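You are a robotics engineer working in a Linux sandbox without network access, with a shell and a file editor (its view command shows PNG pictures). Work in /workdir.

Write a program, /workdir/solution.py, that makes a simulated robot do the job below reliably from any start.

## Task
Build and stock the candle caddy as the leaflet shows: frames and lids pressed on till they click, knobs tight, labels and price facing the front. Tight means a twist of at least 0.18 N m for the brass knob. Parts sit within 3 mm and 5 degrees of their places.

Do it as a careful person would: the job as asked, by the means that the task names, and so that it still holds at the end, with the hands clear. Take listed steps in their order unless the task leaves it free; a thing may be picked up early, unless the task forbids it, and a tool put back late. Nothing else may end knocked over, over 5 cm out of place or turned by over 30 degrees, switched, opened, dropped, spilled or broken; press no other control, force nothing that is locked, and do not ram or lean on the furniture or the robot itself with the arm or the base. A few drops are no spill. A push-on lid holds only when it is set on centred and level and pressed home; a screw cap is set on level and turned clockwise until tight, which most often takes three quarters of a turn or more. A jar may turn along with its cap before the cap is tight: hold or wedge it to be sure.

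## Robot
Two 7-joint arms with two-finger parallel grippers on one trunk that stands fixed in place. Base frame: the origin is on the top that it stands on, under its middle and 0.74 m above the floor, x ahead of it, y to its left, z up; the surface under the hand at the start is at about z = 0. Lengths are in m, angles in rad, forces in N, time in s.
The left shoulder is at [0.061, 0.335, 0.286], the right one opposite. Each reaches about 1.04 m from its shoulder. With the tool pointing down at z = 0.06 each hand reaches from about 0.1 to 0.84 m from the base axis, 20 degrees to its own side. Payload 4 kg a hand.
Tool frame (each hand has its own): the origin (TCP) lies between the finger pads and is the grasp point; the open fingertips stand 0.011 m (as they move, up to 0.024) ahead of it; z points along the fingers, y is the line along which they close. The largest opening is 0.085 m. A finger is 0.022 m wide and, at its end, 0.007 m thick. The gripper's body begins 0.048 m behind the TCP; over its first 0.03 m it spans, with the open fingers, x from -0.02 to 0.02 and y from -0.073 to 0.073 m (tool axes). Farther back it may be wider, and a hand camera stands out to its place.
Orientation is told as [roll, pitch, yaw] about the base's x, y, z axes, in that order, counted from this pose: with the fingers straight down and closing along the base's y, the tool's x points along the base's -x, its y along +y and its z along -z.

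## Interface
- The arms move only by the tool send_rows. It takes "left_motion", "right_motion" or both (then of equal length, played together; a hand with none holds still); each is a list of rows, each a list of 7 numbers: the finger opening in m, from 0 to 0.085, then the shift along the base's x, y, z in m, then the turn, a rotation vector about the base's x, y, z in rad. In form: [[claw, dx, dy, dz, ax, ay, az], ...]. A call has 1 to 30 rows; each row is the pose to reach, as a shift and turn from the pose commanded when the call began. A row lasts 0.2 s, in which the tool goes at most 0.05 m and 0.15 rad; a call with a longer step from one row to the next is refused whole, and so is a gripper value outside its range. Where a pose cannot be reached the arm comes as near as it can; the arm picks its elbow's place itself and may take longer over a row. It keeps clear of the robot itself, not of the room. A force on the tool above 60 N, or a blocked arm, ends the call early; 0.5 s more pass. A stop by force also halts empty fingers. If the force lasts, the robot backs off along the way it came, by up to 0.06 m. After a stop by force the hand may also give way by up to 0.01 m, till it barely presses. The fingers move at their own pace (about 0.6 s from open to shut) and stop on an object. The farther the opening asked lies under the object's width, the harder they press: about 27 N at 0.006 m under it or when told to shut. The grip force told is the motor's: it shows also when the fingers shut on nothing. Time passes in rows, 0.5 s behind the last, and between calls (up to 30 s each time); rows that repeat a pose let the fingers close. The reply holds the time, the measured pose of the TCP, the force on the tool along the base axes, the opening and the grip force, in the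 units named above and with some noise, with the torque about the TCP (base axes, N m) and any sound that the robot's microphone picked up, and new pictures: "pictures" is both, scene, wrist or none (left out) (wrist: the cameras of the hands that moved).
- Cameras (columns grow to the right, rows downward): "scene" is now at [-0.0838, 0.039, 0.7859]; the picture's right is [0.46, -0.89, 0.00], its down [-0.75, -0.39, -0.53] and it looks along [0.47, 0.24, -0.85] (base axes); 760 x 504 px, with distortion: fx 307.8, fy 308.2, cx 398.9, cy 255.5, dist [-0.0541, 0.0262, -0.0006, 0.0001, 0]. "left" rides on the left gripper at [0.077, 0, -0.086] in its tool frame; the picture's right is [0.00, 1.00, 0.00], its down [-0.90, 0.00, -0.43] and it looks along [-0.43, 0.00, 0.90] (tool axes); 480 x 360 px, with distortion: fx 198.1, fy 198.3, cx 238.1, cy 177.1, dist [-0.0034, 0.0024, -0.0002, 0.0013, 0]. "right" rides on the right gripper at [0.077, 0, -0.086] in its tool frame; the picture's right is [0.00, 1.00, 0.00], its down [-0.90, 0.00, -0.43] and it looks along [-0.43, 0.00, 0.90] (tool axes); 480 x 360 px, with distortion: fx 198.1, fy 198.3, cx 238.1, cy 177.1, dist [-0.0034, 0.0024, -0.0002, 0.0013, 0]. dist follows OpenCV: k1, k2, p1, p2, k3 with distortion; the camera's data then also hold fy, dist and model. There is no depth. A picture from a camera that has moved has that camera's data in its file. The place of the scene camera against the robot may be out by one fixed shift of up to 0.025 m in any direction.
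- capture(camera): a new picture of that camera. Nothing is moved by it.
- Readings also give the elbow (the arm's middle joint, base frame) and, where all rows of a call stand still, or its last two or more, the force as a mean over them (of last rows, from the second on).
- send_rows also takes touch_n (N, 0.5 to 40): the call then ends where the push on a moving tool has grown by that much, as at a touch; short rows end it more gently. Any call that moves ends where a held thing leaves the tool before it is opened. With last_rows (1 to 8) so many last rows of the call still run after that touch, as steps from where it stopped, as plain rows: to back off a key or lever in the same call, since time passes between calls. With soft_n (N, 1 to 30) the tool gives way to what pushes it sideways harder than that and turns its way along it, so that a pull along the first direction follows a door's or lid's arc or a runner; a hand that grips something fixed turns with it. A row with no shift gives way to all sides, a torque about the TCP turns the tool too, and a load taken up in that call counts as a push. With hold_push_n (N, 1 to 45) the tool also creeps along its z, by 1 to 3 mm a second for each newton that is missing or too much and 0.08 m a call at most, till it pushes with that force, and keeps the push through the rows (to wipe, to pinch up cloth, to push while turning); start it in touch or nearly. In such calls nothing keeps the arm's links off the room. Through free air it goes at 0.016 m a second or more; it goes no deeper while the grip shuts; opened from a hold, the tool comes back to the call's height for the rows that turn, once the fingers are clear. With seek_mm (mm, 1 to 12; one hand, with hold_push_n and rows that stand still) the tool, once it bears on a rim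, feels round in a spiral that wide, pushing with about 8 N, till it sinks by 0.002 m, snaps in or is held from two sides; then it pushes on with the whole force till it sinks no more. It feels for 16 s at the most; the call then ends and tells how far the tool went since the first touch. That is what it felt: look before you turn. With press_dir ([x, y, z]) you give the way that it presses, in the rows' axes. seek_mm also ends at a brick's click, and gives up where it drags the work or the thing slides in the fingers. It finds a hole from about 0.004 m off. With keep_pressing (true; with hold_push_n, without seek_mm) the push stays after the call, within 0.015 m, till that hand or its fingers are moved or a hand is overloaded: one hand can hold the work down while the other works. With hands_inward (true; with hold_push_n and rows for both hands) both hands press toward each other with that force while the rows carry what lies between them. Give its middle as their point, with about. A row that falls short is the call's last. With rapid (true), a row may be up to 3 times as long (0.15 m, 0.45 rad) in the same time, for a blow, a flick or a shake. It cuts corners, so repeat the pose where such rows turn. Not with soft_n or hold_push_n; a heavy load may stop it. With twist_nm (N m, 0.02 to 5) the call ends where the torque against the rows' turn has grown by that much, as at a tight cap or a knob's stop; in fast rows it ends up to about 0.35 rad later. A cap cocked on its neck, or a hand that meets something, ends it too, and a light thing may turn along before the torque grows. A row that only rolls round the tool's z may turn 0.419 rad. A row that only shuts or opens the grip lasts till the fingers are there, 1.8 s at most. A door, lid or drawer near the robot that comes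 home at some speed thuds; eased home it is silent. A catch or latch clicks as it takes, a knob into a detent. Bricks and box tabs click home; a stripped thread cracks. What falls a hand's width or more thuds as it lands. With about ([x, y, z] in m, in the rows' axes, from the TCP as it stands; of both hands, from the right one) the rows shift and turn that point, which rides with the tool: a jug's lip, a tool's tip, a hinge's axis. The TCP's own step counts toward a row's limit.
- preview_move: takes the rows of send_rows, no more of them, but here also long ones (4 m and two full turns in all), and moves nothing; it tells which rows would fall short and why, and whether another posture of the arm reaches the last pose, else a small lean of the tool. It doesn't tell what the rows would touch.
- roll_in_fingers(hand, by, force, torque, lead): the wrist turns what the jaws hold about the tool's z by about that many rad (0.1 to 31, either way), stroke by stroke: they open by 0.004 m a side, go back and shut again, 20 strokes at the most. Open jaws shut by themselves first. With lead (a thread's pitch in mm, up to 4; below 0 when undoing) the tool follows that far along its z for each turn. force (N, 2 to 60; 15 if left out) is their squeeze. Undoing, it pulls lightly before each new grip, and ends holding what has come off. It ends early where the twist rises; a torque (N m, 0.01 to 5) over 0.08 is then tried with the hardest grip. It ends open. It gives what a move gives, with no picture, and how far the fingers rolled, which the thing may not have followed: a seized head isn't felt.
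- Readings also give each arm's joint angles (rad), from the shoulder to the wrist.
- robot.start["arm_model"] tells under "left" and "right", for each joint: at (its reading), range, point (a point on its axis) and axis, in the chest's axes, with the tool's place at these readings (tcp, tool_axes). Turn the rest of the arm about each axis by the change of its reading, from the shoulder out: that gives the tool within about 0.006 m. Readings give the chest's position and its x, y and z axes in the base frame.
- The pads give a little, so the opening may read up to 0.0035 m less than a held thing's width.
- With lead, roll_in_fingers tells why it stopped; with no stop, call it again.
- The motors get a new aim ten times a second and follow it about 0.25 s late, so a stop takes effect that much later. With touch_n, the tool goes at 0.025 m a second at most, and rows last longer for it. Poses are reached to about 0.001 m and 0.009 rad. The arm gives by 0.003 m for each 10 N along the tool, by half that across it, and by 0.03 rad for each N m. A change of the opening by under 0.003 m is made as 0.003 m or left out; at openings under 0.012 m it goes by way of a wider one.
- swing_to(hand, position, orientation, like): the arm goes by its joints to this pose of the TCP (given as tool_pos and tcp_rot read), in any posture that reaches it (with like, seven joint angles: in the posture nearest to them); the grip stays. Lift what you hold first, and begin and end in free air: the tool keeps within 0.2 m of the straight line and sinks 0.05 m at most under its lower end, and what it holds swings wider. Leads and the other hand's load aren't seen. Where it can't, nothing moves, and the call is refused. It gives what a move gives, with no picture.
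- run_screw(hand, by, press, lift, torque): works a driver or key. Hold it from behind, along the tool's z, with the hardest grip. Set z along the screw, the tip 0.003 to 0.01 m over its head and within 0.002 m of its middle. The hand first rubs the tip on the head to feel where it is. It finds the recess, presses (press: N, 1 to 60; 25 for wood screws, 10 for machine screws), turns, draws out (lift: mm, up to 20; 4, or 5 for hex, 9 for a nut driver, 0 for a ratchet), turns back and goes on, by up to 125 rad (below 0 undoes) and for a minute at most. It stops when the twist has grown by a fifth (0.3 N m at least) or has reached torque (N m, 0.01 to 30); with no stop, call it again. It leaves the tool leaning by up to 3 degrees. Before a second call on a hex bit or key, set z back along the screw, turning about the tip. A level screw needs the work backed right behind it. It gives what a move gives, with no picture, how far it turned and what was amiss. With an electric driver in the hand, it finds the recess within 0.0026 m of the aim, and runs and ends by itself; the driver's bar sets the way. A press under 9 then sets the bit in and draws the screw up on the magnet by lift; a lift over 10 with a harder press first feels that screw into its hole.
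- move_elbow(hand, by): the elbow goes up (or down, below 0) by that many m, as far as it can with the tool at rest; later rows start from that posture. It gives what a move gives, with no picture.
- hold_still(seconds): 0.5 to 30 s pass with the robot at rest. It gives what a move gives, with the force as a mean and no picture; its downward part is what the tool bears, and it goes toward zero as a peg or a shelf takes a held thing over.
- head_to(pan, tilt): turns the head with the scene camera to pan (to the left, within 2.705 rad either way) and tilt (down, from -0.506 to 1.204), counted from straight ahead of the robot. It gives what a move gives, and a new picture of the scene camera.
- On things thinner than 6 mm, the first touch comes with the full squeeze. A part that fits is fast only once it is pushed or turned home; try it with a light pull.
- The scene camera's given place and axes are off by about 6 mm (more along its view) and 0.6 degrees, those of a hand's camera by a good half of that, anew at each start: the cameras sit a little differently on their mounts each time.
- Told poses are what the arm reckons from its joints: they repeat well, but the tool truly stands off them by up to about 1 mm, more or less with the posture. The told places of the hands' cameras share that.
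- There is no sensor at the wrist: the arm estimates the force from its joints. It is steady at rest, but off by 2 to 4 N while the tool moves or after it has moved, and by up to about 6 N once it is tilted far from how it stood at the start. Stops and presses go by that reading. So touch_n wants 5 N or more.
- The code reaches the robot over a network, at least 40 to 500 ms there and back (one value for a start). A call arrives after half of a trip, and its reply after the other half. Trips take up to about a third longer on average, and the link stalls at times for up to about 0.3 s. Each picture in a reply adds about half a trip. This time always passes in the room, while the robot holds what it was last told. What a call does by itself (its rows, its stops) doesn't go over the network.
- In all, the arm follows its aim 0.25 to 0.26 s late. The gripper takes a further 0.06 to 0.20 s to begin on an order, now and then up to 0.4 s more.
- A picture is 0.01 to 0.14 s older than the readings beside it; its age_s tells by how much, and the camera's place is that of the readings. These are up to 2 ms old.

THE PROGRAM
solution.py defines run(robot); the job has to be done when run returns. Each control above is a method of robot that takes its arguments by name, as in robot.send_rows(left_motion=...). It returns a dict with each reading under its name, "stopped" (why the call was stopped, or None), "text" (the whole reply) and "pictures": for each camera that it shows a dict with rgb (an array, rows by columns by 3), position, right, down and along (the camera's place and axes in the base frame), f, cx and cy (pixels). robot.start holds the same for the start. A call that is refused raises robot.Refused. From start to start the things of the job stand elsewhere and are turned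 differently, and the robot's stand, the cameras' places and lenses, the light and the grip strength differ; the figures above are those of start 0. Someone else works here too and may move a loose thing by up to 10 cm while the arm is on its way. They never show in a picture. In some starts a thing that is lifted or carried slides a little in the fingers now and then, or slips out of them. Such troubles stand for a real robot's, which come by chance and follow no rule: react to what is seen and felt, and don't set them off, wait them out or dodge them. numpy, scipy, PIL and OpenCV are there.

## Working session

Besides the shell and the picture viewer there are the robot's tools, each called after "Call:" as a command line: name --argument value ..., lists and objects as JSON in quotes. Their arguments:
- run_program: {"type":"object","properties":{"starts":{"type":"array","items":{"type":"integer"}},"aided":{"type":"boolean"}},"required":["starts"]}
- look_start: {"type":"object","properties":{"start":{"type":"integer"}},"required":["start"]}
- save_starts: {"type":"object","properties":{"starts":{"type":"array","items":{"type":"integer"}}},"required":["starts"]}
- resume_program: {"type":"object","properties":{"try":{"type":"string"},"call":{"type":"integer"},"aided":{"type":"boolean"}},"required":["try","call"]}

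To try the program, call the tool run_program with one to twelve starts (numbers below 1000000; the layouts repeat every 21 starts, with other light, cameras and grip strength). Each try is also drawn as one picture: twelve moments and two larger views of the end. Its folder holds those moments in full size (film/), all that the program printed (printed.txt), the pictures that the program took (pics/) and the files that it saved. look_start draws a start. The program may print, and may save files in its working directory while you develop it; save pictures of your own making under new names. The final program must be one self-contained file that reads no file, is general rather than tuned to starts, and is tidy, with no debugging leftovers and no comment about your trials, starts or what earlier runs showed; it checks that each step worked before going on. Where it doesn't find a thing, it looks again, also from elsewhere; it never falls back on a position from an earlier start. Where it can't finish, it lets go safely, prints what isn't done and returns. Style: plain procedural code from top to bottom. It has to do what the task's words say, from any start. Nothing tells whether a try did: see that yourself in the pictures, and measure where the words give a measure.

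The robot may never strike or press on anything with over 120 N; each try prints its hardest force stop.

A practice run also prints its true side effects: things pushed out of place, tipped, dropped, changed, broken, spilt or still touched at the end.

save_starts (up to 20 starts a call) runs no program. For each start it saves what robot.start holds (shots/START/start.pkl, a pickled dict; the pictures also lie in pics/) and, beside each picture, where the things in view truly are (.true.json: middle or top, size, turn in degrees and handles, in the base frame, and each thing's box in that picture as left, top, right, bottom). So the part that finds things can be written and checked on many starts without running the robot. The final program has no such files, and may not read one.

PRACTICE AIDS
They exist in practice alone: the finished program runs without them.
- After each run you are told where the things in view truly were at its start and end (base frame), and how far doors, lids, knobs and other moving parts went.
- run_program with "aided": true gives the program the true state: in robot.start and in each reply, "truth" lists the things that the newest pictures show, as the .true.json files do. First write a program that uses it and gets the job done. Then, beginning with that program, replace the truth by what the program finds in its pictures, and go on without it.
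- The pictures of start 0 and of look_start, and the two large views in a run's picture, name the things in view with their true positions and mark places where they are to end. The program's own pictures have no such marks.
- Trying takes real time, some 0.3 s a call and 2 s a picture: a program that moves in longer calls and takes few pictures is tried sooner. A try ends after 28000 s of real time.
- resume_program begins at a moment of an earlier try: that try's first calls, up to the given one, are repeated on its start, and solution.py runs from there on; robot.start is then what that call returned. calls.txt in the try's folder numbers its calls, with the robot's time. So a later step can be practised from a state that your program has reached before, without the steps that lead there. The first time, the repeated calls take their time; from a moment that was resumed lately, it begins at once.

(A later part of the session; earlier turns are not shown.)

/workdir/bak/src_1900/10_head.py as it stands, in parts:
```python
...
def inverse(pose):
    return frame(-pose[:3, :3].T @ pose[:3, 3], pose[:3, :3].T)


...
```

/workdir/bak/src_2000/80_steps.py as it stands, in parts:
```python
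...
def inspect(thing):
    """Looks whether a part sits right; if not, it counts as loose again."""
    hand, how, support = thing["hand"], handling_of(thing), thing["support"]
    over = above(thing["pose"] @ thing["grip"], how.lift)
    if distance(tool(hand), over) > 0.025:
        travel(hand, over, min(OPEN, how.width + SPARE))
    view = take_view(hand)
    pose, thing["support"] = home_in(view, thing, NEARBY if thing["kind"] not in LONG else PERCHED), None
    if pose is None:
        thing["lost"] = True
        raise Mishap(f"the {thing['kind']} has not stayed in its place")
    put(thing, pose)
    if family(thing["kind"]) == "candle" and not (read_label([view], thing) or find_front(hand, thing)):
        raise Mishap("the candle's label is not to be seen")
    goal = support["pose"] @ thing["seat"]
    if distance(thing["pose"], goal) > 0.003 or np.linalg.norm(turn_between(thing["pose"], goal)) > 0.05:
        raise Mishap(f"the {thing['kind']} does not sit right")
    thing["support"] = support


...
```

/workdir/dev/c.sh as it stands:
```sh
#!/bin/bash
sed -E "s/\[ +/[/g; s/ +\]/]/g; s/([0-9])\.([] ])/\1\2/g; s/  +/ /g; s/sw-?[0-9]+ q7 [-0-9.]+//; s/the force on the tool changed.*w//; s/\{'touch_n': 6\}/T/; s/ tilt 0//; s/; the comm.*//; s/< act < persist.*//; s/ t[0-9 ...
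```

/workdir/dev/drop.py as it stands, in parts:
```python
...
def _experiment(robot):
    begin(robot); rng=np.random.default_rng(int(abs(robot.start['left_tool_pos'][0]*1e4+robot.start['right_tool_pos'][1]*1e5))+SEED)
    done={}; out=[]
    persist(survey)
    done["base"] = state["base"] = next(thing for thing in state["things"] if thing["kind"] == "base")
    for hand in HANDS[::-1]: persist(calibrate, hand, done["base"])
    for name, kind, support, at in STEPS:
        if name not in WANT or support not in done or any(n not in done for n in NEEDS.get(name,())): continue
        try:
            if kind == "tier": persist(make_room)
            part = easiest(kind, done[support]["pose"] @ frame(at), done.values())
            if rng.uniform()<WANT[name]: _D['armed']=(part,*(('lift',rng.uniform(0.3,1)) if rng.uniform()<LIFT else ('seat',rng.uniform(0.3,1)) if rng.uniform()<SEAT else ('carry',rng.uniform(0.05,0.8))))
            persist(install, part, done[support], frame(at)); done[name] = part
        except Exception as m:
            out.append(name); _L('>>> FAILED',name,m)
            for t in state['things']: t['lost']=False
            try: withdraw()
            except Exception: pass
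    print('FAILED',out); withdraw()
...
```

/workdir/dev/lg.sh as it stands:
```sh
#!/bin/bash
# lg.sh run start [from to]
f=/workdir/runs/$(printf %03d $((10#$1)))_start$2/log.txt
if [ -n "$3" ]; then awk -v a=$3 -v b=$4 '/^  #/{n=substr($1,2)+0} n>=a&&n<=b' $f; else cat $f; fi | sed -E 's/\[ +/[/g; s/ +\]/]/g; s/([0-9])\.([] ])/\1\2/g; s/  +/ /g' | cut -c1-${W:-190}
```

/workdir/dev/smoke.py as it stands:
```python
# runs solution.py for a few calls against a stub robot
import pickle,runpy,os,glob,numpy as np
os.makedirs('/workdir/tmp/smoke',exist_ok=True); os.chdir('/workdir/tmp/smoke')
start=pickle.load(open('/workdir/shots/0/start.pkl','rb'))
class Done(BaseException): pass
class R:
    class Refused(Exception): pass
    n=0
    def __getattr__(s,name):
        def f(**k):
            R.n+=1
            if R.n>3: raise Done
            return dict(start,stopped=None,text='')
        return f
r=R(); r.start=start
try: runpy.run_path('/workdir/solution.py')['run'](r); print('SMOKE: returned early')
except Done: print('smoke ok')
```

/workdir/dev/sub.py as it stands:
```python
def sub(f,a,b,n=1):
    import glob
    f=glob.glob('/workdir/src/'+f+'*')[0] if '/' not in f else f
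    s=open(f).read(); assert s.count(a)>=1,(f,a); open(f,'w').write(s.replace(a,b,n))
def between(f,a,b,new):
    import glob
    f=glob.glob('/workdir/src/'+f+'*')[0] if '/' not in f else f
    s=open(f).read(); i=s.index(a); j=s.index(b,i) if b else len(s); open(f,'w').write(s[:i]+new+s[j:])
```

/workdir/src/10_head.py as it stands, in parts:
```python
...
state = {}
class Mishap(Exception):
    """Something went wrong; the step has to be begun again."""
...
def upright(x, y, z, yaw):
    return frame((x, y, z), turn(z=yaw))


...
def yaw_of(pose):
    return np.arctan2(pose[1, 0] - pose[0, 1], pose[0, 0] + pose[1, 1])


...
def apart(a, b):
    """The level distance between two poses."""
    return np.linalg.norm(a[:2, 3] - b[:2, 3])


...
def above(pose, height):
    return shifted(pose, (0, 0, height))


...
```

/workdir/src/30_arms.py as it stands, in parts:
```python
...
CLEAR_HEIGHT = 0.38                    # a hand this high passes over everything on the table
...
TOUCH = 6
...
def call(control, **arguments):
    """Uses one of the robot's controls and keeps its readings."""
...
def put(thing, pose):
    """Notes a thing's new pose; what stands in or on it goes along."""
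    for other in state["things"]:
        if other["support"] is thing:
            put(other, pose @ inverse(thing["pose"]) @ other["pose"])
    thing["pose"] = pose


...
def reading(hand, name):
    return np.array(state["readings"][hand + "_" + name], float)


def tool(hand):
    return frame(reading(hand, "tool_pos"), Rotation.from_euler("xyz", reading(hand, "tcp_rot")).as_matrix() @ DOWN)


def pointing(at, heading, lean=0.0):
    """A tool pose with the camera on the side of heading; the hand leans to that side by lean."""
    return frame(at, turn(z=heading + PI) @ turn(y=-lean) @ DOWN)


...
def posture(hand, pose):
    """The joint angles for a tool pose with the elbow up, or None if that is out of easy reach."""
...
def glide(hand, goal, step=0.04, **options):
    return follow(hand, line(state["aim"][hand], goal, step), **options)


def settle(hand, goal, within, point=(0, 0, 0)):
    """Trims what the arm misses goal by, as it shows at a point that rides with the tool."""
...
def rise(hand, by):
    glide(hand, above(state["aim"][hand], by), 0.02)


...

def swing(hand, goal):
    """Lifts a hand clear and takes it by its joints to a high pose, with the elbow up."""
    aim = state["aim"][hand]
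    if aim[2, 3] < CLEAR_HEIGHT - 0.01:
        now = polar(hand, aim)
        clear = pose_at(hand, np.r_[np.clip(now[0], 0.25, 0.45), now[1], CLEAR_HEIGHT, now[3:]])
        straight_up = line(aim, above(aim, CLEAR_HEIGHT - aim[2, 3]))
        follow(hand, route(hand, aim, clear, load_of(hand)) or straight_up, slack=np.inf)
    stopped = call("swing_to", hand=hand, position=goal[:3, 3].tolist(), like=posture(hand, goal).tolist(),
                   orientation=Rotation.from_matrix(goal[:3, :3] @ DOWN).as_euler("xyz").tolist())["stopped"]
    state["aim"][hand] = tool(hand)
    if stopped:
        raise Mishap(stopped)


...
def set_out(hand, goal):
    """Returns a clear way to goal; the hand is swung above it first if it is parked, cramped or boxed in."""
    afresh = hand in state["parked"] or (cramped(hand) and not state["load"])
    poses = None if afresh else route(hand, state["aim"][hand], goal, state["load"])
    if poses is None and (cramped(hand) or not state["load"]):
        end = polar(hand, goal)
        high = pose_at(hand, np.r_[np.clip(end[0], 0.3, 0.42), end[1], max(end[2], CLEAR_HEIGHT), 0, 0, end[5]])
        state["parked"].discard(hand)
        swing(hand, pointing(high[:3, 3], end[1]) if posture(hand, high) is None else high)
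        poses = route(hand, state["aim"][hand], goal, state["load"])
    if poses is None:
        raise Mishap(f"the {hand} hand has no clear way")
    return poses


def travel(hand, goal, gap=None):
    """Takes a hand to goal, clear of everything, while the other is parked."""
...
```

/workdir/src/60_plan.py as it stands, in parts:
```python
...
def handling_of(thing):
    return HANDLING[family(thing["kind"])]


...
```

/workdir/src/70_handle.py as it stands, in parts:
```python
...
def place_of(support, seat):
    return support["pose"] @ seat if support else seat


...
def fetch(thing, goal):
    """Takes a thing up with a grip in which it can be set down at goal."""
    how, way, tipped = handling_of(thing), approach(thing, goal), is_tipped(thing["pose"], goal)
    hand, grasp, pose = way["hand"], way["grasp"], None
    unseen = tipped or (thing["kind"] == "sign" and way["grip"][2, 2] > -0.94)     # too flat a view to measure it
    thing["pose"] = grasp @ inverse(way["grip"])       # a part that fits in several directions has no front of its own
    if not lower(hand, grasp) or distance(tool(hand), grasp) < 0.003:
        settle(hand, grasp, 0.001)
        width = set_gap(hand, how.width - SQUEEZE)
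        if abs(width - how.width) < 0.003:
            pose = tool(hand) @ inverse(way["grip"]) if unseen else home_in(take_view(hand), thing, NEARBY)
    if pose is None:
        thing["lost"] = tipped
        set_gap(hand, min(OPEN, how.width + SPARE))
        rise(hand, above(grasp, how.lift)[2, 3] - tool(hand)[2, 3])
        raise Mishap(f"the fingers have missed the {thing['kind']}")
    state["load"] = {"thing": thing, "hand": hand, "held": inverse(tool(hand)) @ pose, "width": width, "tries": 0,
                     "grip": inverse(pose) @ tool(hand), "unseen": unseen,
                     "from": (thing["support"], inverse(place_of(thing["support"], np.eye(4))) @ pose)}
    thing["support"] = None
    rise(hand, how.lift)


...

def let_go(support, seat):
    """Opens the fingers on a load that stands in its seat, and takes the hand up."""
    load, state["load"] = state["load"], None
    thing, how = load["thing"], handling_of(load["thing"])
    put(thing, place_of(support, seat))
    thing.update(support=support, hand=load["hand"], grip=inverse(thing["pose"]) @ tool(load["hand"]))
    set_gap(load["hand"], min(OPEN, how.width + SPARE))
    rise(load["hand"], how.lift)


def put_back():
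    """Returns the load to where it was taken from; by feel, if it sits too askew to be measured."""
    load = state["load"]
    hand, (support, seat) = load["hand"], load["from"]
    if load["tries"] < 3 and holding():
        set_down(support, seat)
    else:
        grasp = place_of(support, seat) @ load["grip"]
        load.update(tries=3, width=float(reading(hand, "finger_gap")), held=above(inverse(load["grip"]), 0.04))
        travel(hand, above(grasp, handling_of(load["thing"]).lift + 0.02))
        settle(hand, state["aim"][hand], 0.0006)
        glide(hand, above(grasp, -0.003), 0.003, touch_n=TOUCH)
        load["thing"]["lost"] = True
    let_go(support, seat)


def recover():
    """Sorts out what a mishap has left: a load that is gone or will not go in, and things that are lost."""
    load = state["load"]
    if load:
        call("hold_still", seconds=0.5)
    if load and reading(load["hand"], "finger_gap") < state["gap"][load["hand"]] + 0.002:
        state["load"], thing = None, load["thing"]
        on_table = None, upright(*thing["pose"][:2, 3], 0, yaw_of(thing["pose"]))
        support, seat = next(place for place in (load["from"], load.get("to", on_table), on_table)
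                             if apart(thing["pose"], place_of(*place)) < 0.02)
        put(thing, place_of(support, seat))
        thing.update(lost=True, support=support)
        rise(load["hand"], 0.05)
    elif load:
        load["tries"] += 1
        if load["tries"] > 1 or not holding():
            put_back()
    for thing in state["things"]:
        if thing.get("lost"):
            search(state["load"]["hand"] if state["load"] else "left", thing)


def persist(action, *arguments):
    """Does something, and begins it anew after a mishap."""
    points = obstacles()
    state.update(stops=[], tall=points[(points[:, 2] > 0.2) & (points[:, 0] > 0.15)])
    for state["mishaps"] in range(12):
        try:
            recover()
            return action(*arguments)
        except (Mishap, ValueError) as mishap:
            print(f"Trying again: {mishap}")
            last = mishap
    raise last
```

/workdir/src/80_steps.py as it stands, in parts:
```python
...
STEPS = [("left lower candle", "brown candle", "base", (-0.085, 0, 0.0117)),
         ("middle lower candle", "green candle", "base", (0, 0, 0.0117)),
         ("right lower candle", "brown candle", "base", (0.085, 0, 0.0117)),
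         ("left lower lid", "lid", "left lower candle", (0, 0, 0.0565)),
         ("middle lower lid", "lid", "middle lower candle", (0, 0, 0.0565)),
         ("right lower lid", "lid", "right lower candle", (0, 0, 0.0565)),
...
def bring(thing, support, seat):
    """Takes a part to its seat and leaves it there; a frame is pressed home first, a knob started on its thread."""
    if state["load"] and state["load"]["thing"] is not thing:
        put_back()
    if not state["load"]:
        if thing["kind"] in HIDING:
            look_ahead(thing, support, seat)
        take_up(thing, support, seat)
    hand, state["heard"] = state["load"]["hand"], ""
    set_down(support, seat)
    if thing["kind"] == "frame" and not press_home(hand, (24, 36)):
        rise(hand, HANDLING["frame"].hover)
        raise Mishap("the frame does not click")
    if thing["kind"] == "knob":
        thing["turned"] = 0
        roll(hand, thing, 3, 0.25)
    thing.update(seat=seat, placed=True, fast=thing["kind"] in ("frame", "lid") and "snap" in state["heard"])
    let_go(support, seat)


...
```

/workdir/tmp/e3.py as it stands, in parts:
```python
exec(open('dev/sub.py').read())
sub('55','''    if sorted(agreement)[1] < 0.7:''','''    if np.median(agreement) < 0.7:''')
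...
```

```bash
cd /workdir; for s in 151 152 153 154 155 156; do echo "## $s"; grep -E ">>>|MISHAP" runs/050_start$s/log.txt | sed -E "s/ +/ /g; s/call [0-9]+//" | cut -c1-95 | uniq -c | head -24; done
```

```text
## 151
      1 >>> DROP lid seat 0.67 [382.3 131.7 91.1] [ 0.3 -0.3 112.8]
      1 !!! MISHAP ('the lid has slipped out',)  lower < set_down < bring < install < act < persist
     11 !!! MISHAP ('the lid is nowhere to be seen',)  search < recover < persist
      1 >>> FAILED left lower lid the lid is nowhere to be seen
      1 !!! MISHAP ('the lid has shifted in the fingers',)  check_load < set_down < bring < install < a
      1 >>> DROP lid seat 0.55 [349.8 209.2 90.1] [ 0.1 0.2 113. ]
      1 !!! MISHAP ('the lid has slipped out',)  lower < set_down < bring < install < act < persist
      2 !!! MISHAP ('the lid does not go into its place',)  set_down < bring < install < act < persist
      1 >>> DROP lid seat 0.86 [331.5 256.1 198.2] [ -0. 0.1 112.4]
      1 >>> still held
      1 >>> DROP knob seat 0.9 [295.1 344. 266.8] [ -0.3 -0.1 112.2]
      1 >>> still held
      2 !!! MISHAP ('the knob does not go into its place',)  set_down < bring < install < act < persist
      8 !!! MISHAP ('the stud is not where it was',)  look_ahead < bring < install < act < persist
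## 152
      1 >>> DROP green candle seat 0.91 [382.5 216.6 23.4] [ -0.2 0.2 100.4]
      1 >>> still held
      1 >>> DROP lid seat 0.35 [398.3 131.6 104.8] [-0.1 0.1 98.9]
      1 !!! MISHAP ('the lid has slipped out',)  lower < set_down < bring < install < act < persist
     11 !!! MISHAP ('the lid is nowhere to be seen',)  search < recover < persist
      1 >>> FAILED left lower lid the lid is nowhere to be seen
      1 !!! MISHAP ('the fingers have missed the lid',)  fetch < take_up < bring < install < act < pers
      2 !!! MISHAP ('the lid has shifted in the fingers',)  check_load < set_down < bring < install < a
      1 !!! MISHAP ('the lid has shifted in the fingers',)  check_load < set_down < put_back < recover 
      4 !!! MISHAP ('the lid is nowhere to be seen',)  search < recover < persist
      2 !!! MISHAP ('the fingers have missed the lid',)  fetch < take_up < bring < install < act < pers
      1 !!! MISHAP ('the lid has shifted in the fingers',)  check_load < set_down < bring < install < a
      1 >>> DROP lid seat 0.42 [368. 299.9 104.4] [ -0.2 -0.2 101.6]
      1 !!! MISHAP ('the lid has slipped out',)  lower < set_down < bring < install < act < persist
      1 >>> DROP knob seat 0.87 [357.4 358.1 266.9] [ -0.1 -0. 100. ]
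      1 >>> still held
      2 !!! MISHAP ('the knob does not go into its place',)  set_down < bring < install < act < persist
      1 >>> DROP sign seat 1.0 [439.7 229. 21.8] [ -0.1 -0.1 100. ]
      1 >>> still held
      2 !!! MISHAP ('the sign has shifted in the fingers',)  check_load < set_down < bring < install < 
      1 !!! MISHAP ('the sign has shifted in the fingers',)  check_load < set_down < put_back < recover
      9 !!! MISHAP ('the sign is nowhere to be seen',)  search < recover < persist
      1 >>> FAILED price sign the sign is nowhere to be seen
## 153
      1 !!! MISHAP ('the green candle has slipped out',)  follow < glide < rise < fetch < take_up < bri
      1 >>> DROP lid seat 0.92 [245.9 188.2 77.4] [-0.1 -0.1 90.4]
      1 >>> still held
      1 >>> DROP lid seat 0.39 [243.9 274. 103.9] [-0. 0.2 91.4]
      1 !!! MISHAP ('the lid has slipped out',)  lower < set_down < bring < install < act < persist
      1 !!! MISHAP ('the tier has slipped out',)  follow < glide < rise < fetch < take_up < bring < ins
      1 >>> DROP brown candle seat 0.97 [383.5 26.7 12.1] [ 0.3 -0.1 57.1]
      1 >>> still held
      1 >>> DROP lid seat 0.55 [246.5 139.3 209.6] [ 0.2 0. 92. ]
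      1 !!! MISHAP ('the lid has slipped out',)  lower < set_down < bring < install < act < persist
     11 !!! MISHAP ('the lid is nowhere to be seen',)  search < recover < persist
      1 >>> FAILED left upper lid the lid is nowhere to be seen
      1 >>> DROP lid seat 0.48 [242.4 239.1 223.2] [ 0.2 0.2 91.7]
      1 !!! MISHAP ('the lid has slipped out',)  lower < set_down < bring < install < act < persist
     11 !!! MISHAP ('the lid is nowhere to be seen',)  search < recover < persist
      1 >>> FAILED right upper lid the lid is nowhere to be seen
      1 >>> DROP bar seat 0.61 [245.7 190.7 279.2] [-0.2 0.2 91.5]
      1 !!! MISHAP ('the bar has slipped out',)  lower < set_down < bring < install < act < persist
     10 !!! MISHAP ('the bar is nowhere to be seen',)  search < recover < persist
      1 >>> FAILED handle bar 'NoneType' object has no attribute 'tolist'
## 154
      1 >>> DROP lid seat 0.37 [358.7 323.6 102.1] [ 0.2 -0.3 93.2]
      1 !!! MISHAP ('the lid has slipped out',)  lower < set_down < bring < install < act < persist
      1 >>> DROP green candle seat 0.6 [367.1 188.6 156.5] [ 0.3 -0.1 93.6]
      1 >>> still held
      1 !!! MISHAP ('the brown candle has slipped out',)  follow < travel < set_down < bring < install 
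      1 >>> DROP brown candle seat 0.87 [440. -98.4 34.7] [ 180. 90. -103.4]
      1 >>> still held
      1 >>> DROP bar seat 0.46 [363.4 237.9 293.8] [-0.2 -0.3 93.6]
      1 !!! MISHAP ('the bar has slipped out',)  lower < set_down < bring < install < act < persist
      1 >>> FAILED handle bar 'NoneType' object has no attribute 'tolist'
## 155
      1 !!! MISHAP ('the fingers have missed the lid',)  fetch < take_up < bring < install < act < pers
      1 !!! MISHAP ('the lid is not where it was',)  sight < approach < fetch < take_up < bring < insta
      1 >>> DROP lid seat 0.59 [348.5 227.7 90.7] [-0.1 0. 91.1]
      1 !!! MISHAP ('the lid has slipped out',)  lower < set_down < bring < install < act < persist
      1 !!! MISHAP ('the frame has slipped out',)  follow < glide < rise < fetch < take_up < bring < in
      1 >>> DROP frame seat 0.4 [349.3 370.2 61.8] [ 0.1 0.3 90.2]
      1 !!! MISHAP ('the frame has slipped out',)  lower < set_down < bring < install < act < persist
      1 >>> DROP tier seat 0.63 [349.9 227.3 277.2] [-0. 0.1 90.1]
      1 !!! MISHAP ('the tier has slipped out',)  lower < set_down < bring < install < act < persist
      1 >>> DROP brown candle seat 0.69 [348.3 276.8 156.9] [ 0.3 -0. 90.3]
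      1 >>> still held
      1 >>> DROP lid seat 0.84 [348.7 177.7 196.8] [-0.1 0.1 90.3]
      1 >>> still held
      1 >>> DROP lid seat 0.61 [347.9 276.9 209.9] [ 0.2 -0.1 90.5]
      1 !!! MISHAP ('the lid has slipped out',)  lower < set_down < bring < install < act < persist
      1 >>> DROP bar seat 0.56 [351. 228. 280.4] [-0.2 0.2 90.5]
      1 !!! MISHAP ('the bar has slipped out',)  lower < set_down < bring < install < act < persist
      1 >>> FAILED handle bar 'NoneType' object has no attribute 'tolist'
## 156
      1 >>> DROP brown candle seat 0.54 [347.4 136.7 37.8] [ -0.1 -0. -99.9]
      1 >>> still held
      2 !!! MISHAP ('the brown candle has shifted in the fingers',)  check_load < set_down < bring < in
      1 !!! MISHAP ('the brown candle has shifted in the fingers',)  check_load < set_down < put_back <
      1 !!! MISHAP ('the brown candle is not where it was',)  sight < approach < fetch < take_up < brin
      1 >>> DROP lid seat 0.69 [364.6 221.1 91.3] [ 0.4 0.2 -100.9]
      1 !!! MISHAP ('the lid has slipped out',)  lower < set_down < bring < install < act < persist
     11 !!! MISHAP ('the lid is nowhere to be seen',)  search < recover < persist
      1 >>> FAILED middle lower lid the lid is nowhere to be seen
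      1 >>> DROP lid seat 0.74 [349. 135.6 94.1] [ 0.1 -0.1 -99.9]
      1 !!! MISHAP ('the lid has slipped out',)  lower < set_down < bring < install < act < persist
      1 >>> DROP frame seat 0.73 [337.4 77.6 50.1] [ -0. -0. -100.3]
      1 !!! MISHAP ('the frame has slipped out',)  lower < set_down < bring < install < act < persist
      1 >>> DROP green candle seat 0.34 [372.9 268.6 171. ] [ 0.3 -0.1 -100.4]
      1 !!! MISHAP ('the green candle has slipped out',)  lower < set_down < bring < install < act < pe
      1 >>> DROP brown candle seat 0.89 [355.3 170.8 142.5] [ -0.2 0.1 -100.4]
      1 >>> still held
      1 >>> DROP lid seat 0.57 [373. 269.1 209.5] [ 0.3 0.1 -100.3]
      1 !!! MISHAP ('the lid has slipped out',)  lower < set_down < bring < install < act < persist
      1 >>> DROP lid seat 0.54 [357.5 169.5 210.4] [ 0. -0.3 -101.6]
      1 !!! MISHAP ('the lid has slipped out',)  lower < set_down < bring < install < act < persist
     11 !!! MISHAP ('the lid is nowhere to be seen',)  search < recover < persist
      1 >>> FAILED right upper lid the lid is nowhere to be seen
```

```bash
cd /workdir && grep -n -A12 "^def runview\|^def runfit" dev/eng.py | head -50; for s in 151 152 153 156; do dev/lg.sh 050 $s | grep -A14 ">>> DROP lid" | grep -E "DROP|examine|fit@" | dev/c.sh | cut -c1-140 | head -20; done
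```

```text
119:def runview(run,s,call):
120-    """the view taken at a call; sets state['things'] as they were believed then"""
121-    V,H=runlog(run,s); r=[v for v in V if v['call']==call][0]
122-    F=sorted((f for f in glob.glob(rundir(run,s)+'/pics/*.png') if not os.path.basename(f).startswith('000')),key=lambda f:int(os.path.basename(f).split('_')[0]))
123-    v=loadview(F[[x is r for x in V].index(True)])
124-    v=whiten(dict(v,rgb=v['raw'],camera=r['camera'],tool=r['tool'],gap=r['gap'],truth=r['truth'],load=r['load'],call=call))
125-    state['things']=[dict(kind=k,pose=P,support=None) for k,P in r['things']]
126-    return v
127:def runfits(run,s,call): return [h for h in runlog(run,s)[1] if h['call']==call]
128-def fitpic(v,thing,pose,sc=3,box=None):
129-    e=expected_edges(v,solids_of(thing),pose,surroundings(v,thing)); e=e and find_edges(v,e,2)
130-    im=overlay(v,[e],sc)
131-    if box:
132-        px=project(v,apply(pose,SURFACES[thing['kind']]).mean(0)); x,y=(px*sc).astype(int); im=cv2.copyMakeBorder(im,box*3,box*3,box*3,box*3,0); x=int(np.clip(x,0,480*sc));y=int(np.clip(y,0,360*sc)); im=im[y+box*3-box//2:y+box*3+box//2,x+box*3-box//2:x+box*3+box//2]
133-    return im
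134:def runfit(run,s,call,k=-1):
135-    """view, thing and record of the k-th fit at a call, with state['things'] as they were"""
136-    v=runview(run,s,call); h=runfits(run,s,call)[k]; state['things']=pickle.loads(pickle.dumps(h['full']))
137-    return v,state['things'][h['index']],h
138-def grid(ims,cols):
139-    ims=ims+[0*ims[0]]*(-len(ims)%cols); return np.vstack([np.hstack(ims[i:i+cols]) for i in range(0,len(ims),cols)])
>>> DROP lid seat 0.67 [382.3 131.7 91.1] [0.3 -0.3 112.8]
 fit@172 lid q1.00 n18 x1 moved [1.3 2.7 -0] [0 -0 -0] at [379.1 132.3 68.2] ERR -0.9 2.3 2.2 yaw 0.0 tilt 10
 - examine lid 2 [382.1 132.1 68.2] [0 -0 112.8]
 examined@182 (0, 0) q0.55 n65 -> None 12s
>>> DROP lid seat 0.55 [349.8 209.2 90.1] [0.1 0.2 113]
 fit@927 lid q0.95 n20 x1 moved [0.4 -1.5 -0] [-0 -0 -0] at [350.7 210.7 68.2] ERR -1.3 -0.3 1.2 yaw 0.0 tilt 8
 - examine lid 2 [349.4 209.7 68.2] [0 -0 112.7]
 examined@937 (0, 0) q0.67 n65 -> [351 210.4 68.2] [0 -0 112.7] 21s
>>> DROP lid seat 0.86 [331.5 256.1 198.2] [-0 0.1 112.4]
 fit@1357 lid HELD q0.97 n66 x3 moved [-0.3 -0.2 9.8] [9 -25 0] at [330.7 255.6 212] ERR -40.3 92.6 24.0 yaw 0.0
 fit@1357 brown candle q0.94 n45 x1 moved [0.7 1.2 -0] [0 -0 0] at [330.8 255.9 130.7] ERR -0.2 -0.1 -0.3 yaw -0.3
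>>> DROP lid seat 0.35 [398.3 131.6 104.8] [-0.1 0.1 98.9]
 fit@201 lid q0.76 n13 x21 moved [5.7 -4.2 0] [-0 -0 -0] at [400.9 137.4 68.2] ERR -131.1 108.4 68.2 yaw 0.0
 - examine lid 2 [397.7 131.2 68.2] [0 0 98.9]
>>> DROP lid seat 0.42 [368 299.9 104.4] [-0.2 -0.2 101.6]
 fit@1335 lid q1.00 n22 x1 moved [0.1 1 0] [-0 0 -0] at [366.2 299.2 68.2] ERR -0.8 0.2 -1.8 yaw 0.0
 - examine lid 2 [367.2 299.3 68.2] [-0 -0 101.6]
 examined@1345 (0, 0) q0.84 n109 -> [367.1 299.4 68.2] [-0 -0 101.6] 31s
>>> DROP lid seat 0.92 [245.9 188.2 77.4] [-0.1 -0.1 90.4]
 fit@311 lid HELD q1.00 n62 x3 moved [-0.3 0.4 7.7] [-6 -16 -0] at [245.2 188.7 95.7] ERR 0.2 0.7 0.7 yaw 0.0
 fit@311 green candle q0.98 n55 x1 moved [-0.1 0.7 0] [0 0 -0] at [244.9 188.5 11.7] ERR -0.1 0.5 -0.3 yaw 0.2
 fit@317 lid q1.00 n39 x1 moved [1.1 1 0] [0 0 0] at [244 189.6 68.2] ERR -0.0 0.6 -1.8 yaw 0.0
>>> DROP lid seat 0.39 [243.9 274 103.9] [-0 0.2 91.4]
 fit@346 lid q1.00 n16 x1 moved [0.9 0.1 -0] [0 0 -0] at [243.7 274.6 68.2] ERR -0.3 0.6 -1.8 yaw 0.0
 - examine lid 2 [243.8 273.8 68.2] [-0 0 91.4]
 examined@356 (0, 0) q0.88 n102 -> [244.3 274.1 68.2] [-0 0 91.4] 29s
>>> DROP lid seat 0.55 [246.5 139.3 209.6] [0.2 0 92]
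 fit@633 lid q0.92 n34 x21 moved [-0.4 3.6 -0] [0 0 0] at [242.7 138.9 187.2] ERR -1.3 -50.1 119.2 yaw 0.0
 - examine lid 3 [246.2 139.4 187.2] [-0 0 92.3]
 examined@643 (0, 0) q0.58 n77 -> None 26s
 - examine lid 1 [59.5 136 24.5] [-0 90 0]
>>> DROP lid seat 0.48 [242.4 239.1 223.2] [0.2 0.2 91.7]
 fit@1406 lid q0.97 n31 x1 moved [2.9 0.4 -0] [-0 -0 -0] at [242.3 242.3 187.2] ERR -0.7 -31.7 119.2 yaw 0.0
 - examine lid 2 [242.8 239.4 187.2] [-0 -0 91.6]
 examined@1416 (0, 0) q0.46 n54 -> None 27s
>>> DROP lid seat 0.69 [364.6 221.1 91.3] [0.4 0.2 -100.9]
 fit@307 lid q1.00 n20 x1 moved [3.3 1.3 0] [0 -0 0] at [365.4 217.3 68.2] ERR -0.6 -2.7 4.2 yaw 0.0 tilt 14
 - examine lid 2 [364.7 220.8 68.2] [-0 -0 -100.8]
 examined@317 (0, 0) q0.63 n69 -> None 31s
>>> DROP lid seat 0.74 [349 135.6 94.1] [0.1 -0.1 -99.9]
 fit@1105 lid q1.00 n16 x1 moved [-0.9 -1 0] [0 -0 -0] at [348.1 136.7 68.2] ERR -0.9 -0.3 -1.8 yaw 0.0
 - examine lid 2 [348.9 135.6 68.2] [-0 -0 -100]
 examined@1115 (0, 0) q0.85 n88 -> [348.9 135.9 68.2] [-0 -0 -100] 20s
>>> DROP lid seat 0.57 [373 269.1 209.5] [0.3 0.1 -100.3]
 fit@1355 lid q1.00 n35 x1 moved [-2 0.4 -0] [0 0 0] at [374.4 270.6 187.2] ERR 25.4 133.6 119.2 yaw 0.0
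 - examine lid 2 [373.6 268.7 187.2] [-0 -0 -100.2]
 examined@1364 (0, 0) q0.71 n100 -> [374.5 268.6 187.2] [-0 -0 -100.2] 24s
>>> DROP lid seat 0.54 [357.5 169.5 210.4] [0 -0.3 -101.6]
 fit@1421 lid q0.85 n22 x21 moved [3.1 3.7 -0] [0 -0 0] at [360.2 166 187.2] ERR -0.8 -5.0 3.2 yaw 0.0 tilt 13
 - examine lid 2 [357.2 169.9 187.2] [-0 -0 -101.7]
 examined@1431 (0, 0) q0.50 n60 -> None 27s
```

```bash
cd /workdir && python3 - <<'E'
exec(open('dev/sub.py').read())
between('70','''def recover():''','''    elif load:''','''def note_drop(load):
    """Notes where a load that has slipped out is likeliest to be: in the seat below it, or else on the table."""
    state["load"], thing = None, load["thing"]
    on_table = None, upright(*thing["pose"][:2, 3], 0, yaw_of(thing["pose"]))
    support, seat = next(place for place in (load.get("to", load["from"]), load["from"], on_table)
                         if apart(thing["pose"], place_of(*place)) < 0.02)
    put(thing, place_of(support, seat))
    arrived = seat is thing.get("seat") and thing["kind"] not in ("frame", "knob")     # these go home only in the hand
    thing.update(support=support, lost=not arrived, placed=arrived, fast=False, hand=load["hand"],
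                 grip=inverse(load["held"]))


def recover():
    """Sorts out what a mishap has left: a load that is gone or will not go in, and things that are lost."""
    load = state["load"]
    if load:
        call("hold_still", seconds=0.5)
    if load and reading(load["hand"], "finger_gap") < state["gap"][load["hand"]] + 0.002:
        note_drop(load)
        rise(load["hand"], 0.05)
''')
sub('80','''    hand, state["heard"] = state["load"]["hand"], ""
''','''    hand, state["heard"], thing["seat"] = state["load"]["hand"], "", seat
''')
sub('80','thing.update(seat=seat, placed=True, fast=','thing.update(placed=True, fast=')
between('30','''def swing(hand, goal):''','''    if aim[2, 3] < CLEAR_HEIGHT''','''def swing(hand, *goals):
    """Lifts a hand clear and takes it by its joints to the first of some high poses that it reaches elbow up."""
    aim, goal = state["aim"][hand], next((pose for pose in goals if posture(hand, pose) is not None), None)
    if goal is None:
        raise Mishap(f"the {hand} arm cannot be swung there")
''')
sub('30','''        swing(hand, pointing(high[:3, 3], end[1]) if posture(hand, high) is None else high)
''','''        swing(hand, high, pointing(high[:3, 3], end[1]), pointing((*high[:2, 3], CLEAR_HEIGHT), end[1]))
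''')
sub('70','except (Mishap, ValueError) as mishap:','except (Mishap, ValueError) as mishap:')
E
grep -n '"seat"' src/*.py | cut -c1-150; grep -n "swing" dev/log.py; grep -n "run(robot)" -A3 dev/log.py | head; cat dev/mk.sh
```

```text
src/70_handle.py:136:    arrived = seat is thing.get("seat") and thing["kind"] not in ("frame", "knob")     # these go home only in the hand
src/80_steps.py:63:    put(lid, lid["support"]["pose"] @ lid["seat"])
src/80_steps.py:88:        goal = candle["support"]["pose"] @ candle["seat"]
src/80_steps.py:90:            play_of_tier = (state["base"]["pose"] @ candle["support"]["seat"] @ candle["seat"] - goal)[:3, 3]
src/80_steps.py:98:        held = inverse(tool(hand)) @ candle["pose"] @ lid["seat"]
src/80_steps.py:100:        aim = goal @ lid["seat"] @ inverse(held)
src/80_steps.py:247:    hand, state["heard"], thing["seat"] = state["load"]["hand"], "", seat
src/80_steps.py:270:    hand, kind, goal = thing["hand"], family(thing["kind"]), thing["support"]["pose"] @ thing["seat"]
#!/bin/bash
# mk.sh: final build; mk.sh log [experiment file]: with logging
cd /workdir
if [ -n "$1" ]; then cat src/*.py dev/log.py $2 > solution.py; else cat src/*.py > solution.py; fi
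python3 -m py_compile solution.py && (python3 -m pyflakes solution.py 2>/dev/null | head)
(cd tmp && python3 -c "import runpy; runpy.run_path('../solution.py')")
python3 dev/smoke.py 2>&1 | tail -3
```

```bash
cd /workdir && python3 - <<'E'
exec(open('dev/sub.py').read())
sub('70','''                     "grip": inverse(pose) @ tool(hand), "unseen": unseen,
                     "from": (thing["support"], inverse(place_of(thing["support"], np.eye(4))) @ pose)}
    thing["support"] = None
''','''                     "from": (thing["support"], inverse(place_of(thing["support"], np.eye(4))) @ pose),
                     "unseen": unseen}
    thing.update(support=None, hand=hand, grip=inverse(pose) @ tool(hand))
''')
sub('70','''    thing.update(support=support, hand=load["hand"], grip=inverse(thing["pose"]) @ tool(load["hand"]))
''','''    thing["support"] = support
''')
sub('70','''    hand, (support, seat) = load["hand"], load["from"]
''','''    thing, hand, (support, seat) = load["thing"], load["hand"], load["from"]
''')
between('70','''        grasp = place_of(support, seat) @ load["grip"]''','''    let_go(support, seat)''','''        grasp = place_of(support, seat) @ thing["grip"]
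        load.update(tries=3, width=float(reading(hand, "finger_gap")), held=above(inverse(thing["grip"]), 0.04))
        travel(hand, above(grasp, handling_of(thing).lift + 0.02))
        settle(hand, state["aim"][hand], 0.0006)
        glide(hand, above(grasp, -0.003), 0.003, touch_n=TOUCH)
        thing["lost"] = True
''')
sub('70','''    thing.update(support=support, lost=not arrived, placed=arrived, fast=False, hand=load["hand"],
                 grip=inverse(load["held"]))
''','''    thing.update(support=support, lost=not arrived, placed=arrived, fast=False)
''')
E
grep -n '"grip"\]' src/*.py dev/log.py | cut -c1-140; grep -n "'grip'" dev/*.py | head -3
cat > tmp/_d.py <<'E'
SEED=12; LIFT=0; SEAT=1
WANT={n:{'lid':0.2,'bar':0.9,'tier':0.4}.get(k,0.0) for n,k,_,_ in STEPS}
_search=search
def search(hand,thing):
    if state['mishaps']>3: raise RuntimeError('given up')
    return _search(hand,thing)
E
sed -i "s/('seat',rng.uniform(0.3,1))/('seat',rng.uniform(0.5,0.75))/" dev/drop.py
cat dev/drop.py tmp/_d.py > tmp/_ex.py; dev/mk.sh log tmp/_ex.py
```

```text
src/70_handle.py:41:    unseen = tipped or (thing["kind"] == "sign" and way["grip"][2, 2] > -0.94)     # too flat a view to measure it
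src/70_handle.py:42:    thing["pose"] = grasp @ inverse(way["grip"])       # a part that fits in several directions has no front of its own
src/70_handle.py:47:            pose = tool(hand) @ inverse(way["grip"]) if unseen else home_in(take_view(hand), thing, NEARBY)
src/70_handle.py:120:        grasp = place_of(support, seat) @ thing["grip"]
src/70_handle.py:121:        load.update(tries=3, width=float(reading(hand, "finger_gap")), held=above(inverse(thing["grip"]), 0.04))
src/80_steps.py:35:    over, opening = above(thing["pose"] @ thing["grip"], how.lift), min(OPEN, how.width + SPARE)
src/80_steps.py:96:        lower(hand, above(lid["pose"] @ lid["grip"], 0.003))       # fingers that also squeeze the jar pry the lid up
src/80_steps.py:122:    how, loose = HANDLING["knob"], above(knob["pose"], knob["grip"][2, 3]) @ frame(axes=knob["grip"][:3, :3])
src/80_steps.py:235:        travel(way["hand"], above(goal @ way["grip"], handling_of(thing).hover), OPEN)
dev/log.py:63:    _L(f"    plan {thing['kind']} {thing['pose'][:2,3].round(3)}",r and f"{r['hand']} e{r['effort']:.2f} head {np.degrees(heading_of(inverse(thing['pose'])@r['grasp'])):.0f} lean {np.arccos(min(1,-r['grip'][2,2])):.1f}",f'{_time.time()-t:.1f}s'); return r
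smoke ok
```

Call:
run_program --starts '[157,158,159,160]' --aided true

```text
start 157: the program ran to its end; ended at 1665 s after 895 calls; force stops 0; side effects: none; picture: runs/051_start157/film.png
truly, at the start (base frame, m): caddy base middle [0.297, 0.232, 0.018], turned 80.0 degrees; upper tier middle [0.449, 0.277, 0.014], turned 92.0 degrees; wooden handle bar middle [0.161, 0.358, 0.008], turned -88.0 degrees; small brown candle middle [0.342, 0.488, 0.031], turned 136.0 degrees; small green candle middle [0.315, 0.57, 0.031], turned 59.0 degrees; small brown candle middle [0.356, 0.686, 0.031], turned 116.0 degrees; small green candle middle [0.262, 0.451, 0.031], turned 62.0 degrees; small brown candle middle [0.232, 0.581, 0.031], turned 143.0 degrees; chalk price sign middle [0.477, 0.678, 0.023], turned 59.0 degrees; end frame middle [0.248, -0.095, 0.131], turned 119.0 degrees; brass knob middle [0.463, 0.481, 0.012], turned -115.0 degrees; end frame middle [0.204, -0.016, 0.131], turned 119.0 degrees; brass knob middle [0.493, 0.576, 0.012], turned 119.0 degrees; small candle lid middle [0.457, 0.056, 0.009], turned 77.0 degrees; small candle lid middle [0.427, -0.045, 0.009], turned 98.0 degrees; small candle lid middle [0.445, -0.192, 0.009], turned 86.0 degrees
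truly, at the end (base frame, m): caddy base middle [0.297, 0.232, 0.018], turned 81.0 degrees; upper tier middle [0.29, 0.234, 0.142], turned 81.0 degrees; wooden handle bar middle [0.289, 0.231, 0.27], turned -99.0 degrees; small brown candle middle [0.276, 0.15, 0.043], turned 81.0 degrees; small green candle middle [0.282, 0.185, 0.162], turned 82.0 degrees; small brown candle middle [0.298, 0.282, 0.162], turned 82.0 degrees; small green candle middle [0.291, 0.234, 0.043], turned 82.0 degrees; small brown candle middle [0.304, 0.317, 0.043], turned 82.0 degrees; chalk price sign middle [0.347, 0.223, 0.025], turned 81.0 degrees; end frame middle [0.314, 0.376, 0.137], turned -99.0 degrees; brass knob middle [0.463, 0.481, 0.012], turned -115.0 degrees; end frame middle [0.266, 0.09, 0.137], turned 81.0 degrees; brass knob middle [0.493, 0.576, 0.012], turned 119.0 degrees; small candle lid middle [0.291, 0.234, 0.077], turned 92.0 degrees; small candle lid middle [0.304, 0.317, 0.077], turned 157.0 degrees; small candle lid middle [0.298, 0.282, 0.196], turned 127.0 degrees
FAILED ['handle bar']

start 158: the program ran to its end; ended at 1603 s after 619 calls; force stops 0; side effects: none; picture: runs/051_start158/film.png
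truly, at the start (base frame, m): caddy base middle [0.344, 0.206, 0.018], turned -79.0 degrees; upper tier middle [0.516, 0.232, 0.014], turned 95.0 degrees; wooden handle bar middle [0.205, 0.206, 0.008], turned 82.0 degrees; small brown candle middle [0.386, 0.424, 0.031], turned 137.0 degrees; small green candle middle [0.367, 0.584, 0.031], turned 41.0 degrees; small brown candle middle [0.394, 0.673, 0.031], turned 76.0 degrees; small green candle middle [0.279, 0.463, 0.031], turned 88.0 degrees; small brown candle middle [0.25, 0.554, 0.031], turned 165.0 degrees; chalk price sign middle [0.531, 0.683, 0.023], turned 85.0 degrees; end frame middle [0.262, -0.114, 0.131], turned 75.0 degrees; brass knob middle [0.482, 0.482, 0.012], turned 69.0 degrees; end frame middle [0.286, -0.027, 0.131], turned 75.0 degrees; brass knob middle [0.451, 0.571, 0.012], turned 119.0 degrees; small candle lid middle [0.539, 0.024, 0.009], turned 95.0 degrees; small candle lid middle [0.476, -0.051, 0.009], turned 85.0 degrees; small candle lid middle [0.441, -0.194, 0.009], turned 78.0 degrees
truly, at the end (base frame, m): caddy base middle [0.344, 0.205, 0.018], turned -78.0 degrees; upper tier middle [0.351, 0.206, 0.142], turned 101.0 degrees; wooden handle bar middle [0.351, 0.207, 0.242], turned 101.0 degrees; small brown candle middle [0.333, 0.29, 0.043], turned -79.0 degrees; small green candle middle [0.352, 0.207, 0.043], turned -78.0 degrees; small brown candle middle [0.36, 0.157, 0.162], turned -79.0 degrees; small green candle middle [0.341, 0.255, 0.162], turned -78.0 degrees; small brown candle middle [0.368, 0.124, 0.043], turned -79.0 degrees; chalk price sign middle [0.294, 0.195, 0.025], turned -79.0 degrees; end frame middle [0.379, 0.065, 0.137], turned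 102.0 degrees; brass knob middle [0.322, 0.349, 0.262], turned 38.0 degrees; end frame middle [0.322, 0.349, 0.137], turned 101.0 degrees; brass knob middle [0.379, 0.065, 0.262], turned 67.0 degrees; small candle lid middle [0.352, 0.207, 0.077], turned 107.0 degrees; small candle lid middle [0.368, 0.124, 0.077], turned 97.0 degrees; small candle lid middle [0.36, 0.157, 0.196], turned 111.0 degrees
FAILED []

start 159: the program ran to its end; ended at 2119 s after 886 calls; force stops 0; side effects: none; picture: runs/051_start159/film.png
truly, at the start (base frame, m): caddy base middle [0.403, 0.223, 0.018], turned 96.0 degrees; upper tier middle [0.549, 0.275, 0.014], turned 89.0 degrees; wooden handle bar middle [0.233, 0.236, 0.008], turned 84.0 degrees; small brown candle middle [0.434, 0.487, 0.031], turned 136.0 degrees; small green candle middle [0.458, 0.58, 0.031], turned 177.0 degrees; small brown candle middle [0.406, 0.675, 0.031], turned 117.0 degrees; small green candle middle [0.333, 0.514, 0.031], turned 81.0 degrees; small brown candle middle [0.319, 0.656, 0.031], turned 171.0 degrees; chalk price sign middle [0.569, 0.688, 0.023], turned 111.0 degrees; end frame middle [0.329, -0.088, 0.131], turned 119.0 degrees; brass knob middle [0.502, 0.465, 0.012], turned 98.0 degrees; end frame middle [0.285, -0.01, 0.131], turned 119.0 degrees; brass knob middle [0.527, 0.574, 0.012], turned 71.0 degrees; small candle lid middle [0.528, 0.035, 0.009], turned 95.0 degrees; small candle lid middle [0.563, -0.062, 0.009], turned -175.0 degrees; small candle lid middle [0.454, -0.189, 0.009], turned -150.0 degrees
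truly, at the end (base frame, m): caddy base middle [0.404, 0.222, 0.018], turned 96.0 degrees; upper tier middle [0.399, 0.221, 0.142], turned 96.0 degrees; wooden handle bar middle [0.397, 0.221, 0.242], turned 97.0 degrees; small brown candle middle [0.407, 0.137, 0.043], turned 96.0 degrees; small green candle middle [0.404, 0.172, 0.162], turned 96.0 degrees; small brown candle middle [0.392, 0.271, 0.162], turned 96.0 degrees; small green candle middle [0.399, 0.222, 0.043], turned 97.0 degrees; small brown candle middle [0.388, 0.306, 0.043], turned 97.0 degrees; chalk price sign middle [0.454, 0.228, 0.025], turned 96.0 degrees; end frame middle [0.381, 0.365, 0.137], turned 96.0 degrees; brass knob middle [0.414, 0.077, 0.262], turned 17.0 degrees; end frame middle [0.414, 0.077, 0.137], turned 97.0 degrees; brass knob middle [0.381, 0.365, 0.262], turned -167.0 degrees; small candle lid middle [0.4, 0.225, 0.08], turned 100.0 degrees; small candle lid middle [0.392, 0.271, 0.196], turned -145.0 degrees; small candle lid middle [0.454, -0.189, 0.009], turned -150.0 degrees
FAILED ['middle lower lid', 'right lower lid']

start 160: the program ran to its end; ended at 1970 s after 762 calls; force stops 0; side effects: none; picture: runs/051_start160/film.png
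truly, at the start (base frame, m): caddy base middle [0.288, 0.211, 0.018], turned -81.0 degrees; upper tier middle [0.463, 0.222, 0.014], turned 83.0 degrees; wooden handle bar middle [0.157, 0.223, 0.008], turned 83.0 degrees; small brown candle middle [0.324, 0.483, 0.031], turned 157.0 degrees; small green candle middle [0.336, 0.577, 0.031], turned 42.0 degrees; small brown candle middle [0.336, 0.659, 0.031], turned 117.0 degrees; small green candle middle [0.192, 0.519, 0.031], turned 56.0 degrees; small brown candle middle [0.229, 0.644, 0.031], turned 9.0 degrees; chalk price sign middle [0.458, 0.686, 0.023], turned 95.0 degrees; end frame middle [0.194, -0.128, 0.131], turned 86.0 degrees; brass knob middle [0.467, 0.488, 0.012], turned 86.0 degrees; end frame middle [0.2, -0.038, 0.131], turned 86.0 degrees; brass knob middle [0.427, 0.581, 0.012], turned 7.0 degrees; small candle lid middle [0.438, 0.017, 0.009], turned 88.0 degrees; small candle lid middle [0.443, -0.063, 0.009], turned 102.0 degrees; small candle lid middle [0.375, -0.188, 0.009], turned 148.0 degrees
truly, at the end (base frame, m): caddy base middle [0.288, 0.211, 0.018], turned -81.0 degrees; upper tier middle [0.295, 0.211, 0.142], turned 99.0 degrees; wooden handle bar middle [0.295, 0.212, 0.242], turned 99.0 degrees; small brown candle middle [0.281, 0.296, 0.043], turned -80.0 degrees; small green candle middle [0.295, 0.212, 0.043], turned -82.0 degrees; small brown candle middle [0.308, 0.128, 0.043], turned -82.0 degrees; small green candle middle [0.287, 0.26, 0.162], turned -83.0 degrees; small brown candle middle [0.302, 0.162, 0.162], turned -82.0 degrees; chalk price sign middle [0.238, 0.202, 0.025], turned -81.0 degrees; end frame middle [0.317, 0.069, 0.137], turned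 98.0 degrees; brass knob middle [0.272, 0.355, 0.262], turned 50.0 degrees; end frame middle [0.272, 0.355, 0.137], turned 99.0 degrees; brass knob middle [0.317, 0.069, 0.262], turned -49.0 degrees; small candle lid middle [0.281, 0.296, 0.077], turned 162.0 degrees; small candle lid middle [0.308, 0.128, 0.077], turned 107.0 degrees; small candle lid middle [0.302, 0.162, 0.196], turned 177.0 degrees
FAILED []
```

```bash
cd /workdir && cat dev/mk.sh && dev/mk.sh && wc -l solution.py && awk 'length>120' solution.py | head && grep -n "DEBUG\|dbg\|log(" solution.py | head; python3 -m py_compile solution.py && echo ok
```

```text
#!/bin/bash
# mk.sh: final build; mk.sh log [experiment file]: with logging
cd /workdir
if [ -n "$1" ]; then cat src/*.py dev/log.py $2 > solution.py; else cat src/*.py > solution.py; fi
python3 -m py_compile solution.py && (python3 -m pyflakes solution.py 2>/dev/null | head)
(cd tmp && python3 -c "import runpy; runpy.run_path('../solution.py')")
python3 dev/smoke.py 2>&1 | tail -3
smoke ok
1997 solution.py
    """Presses on the ends of the bar while fewer clicks than due hold, as when a frame has popped out of its sockets."""
900:        features = np.log(np.stack([rgb.mean(2), rgb[..., 0] / rgb[..., 1], rgb[..., 1] / rgb[..., 2]], -1))
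1277:        redness, facing = np.log(colours[4:, :, 0] / colours[4:, :, 1]), weights[2:12].min(0)
1278:        lighter = np.log(colours[4:12, :, 0].mean(0) / colours[:4, :, 0].mean(0))
ok
```

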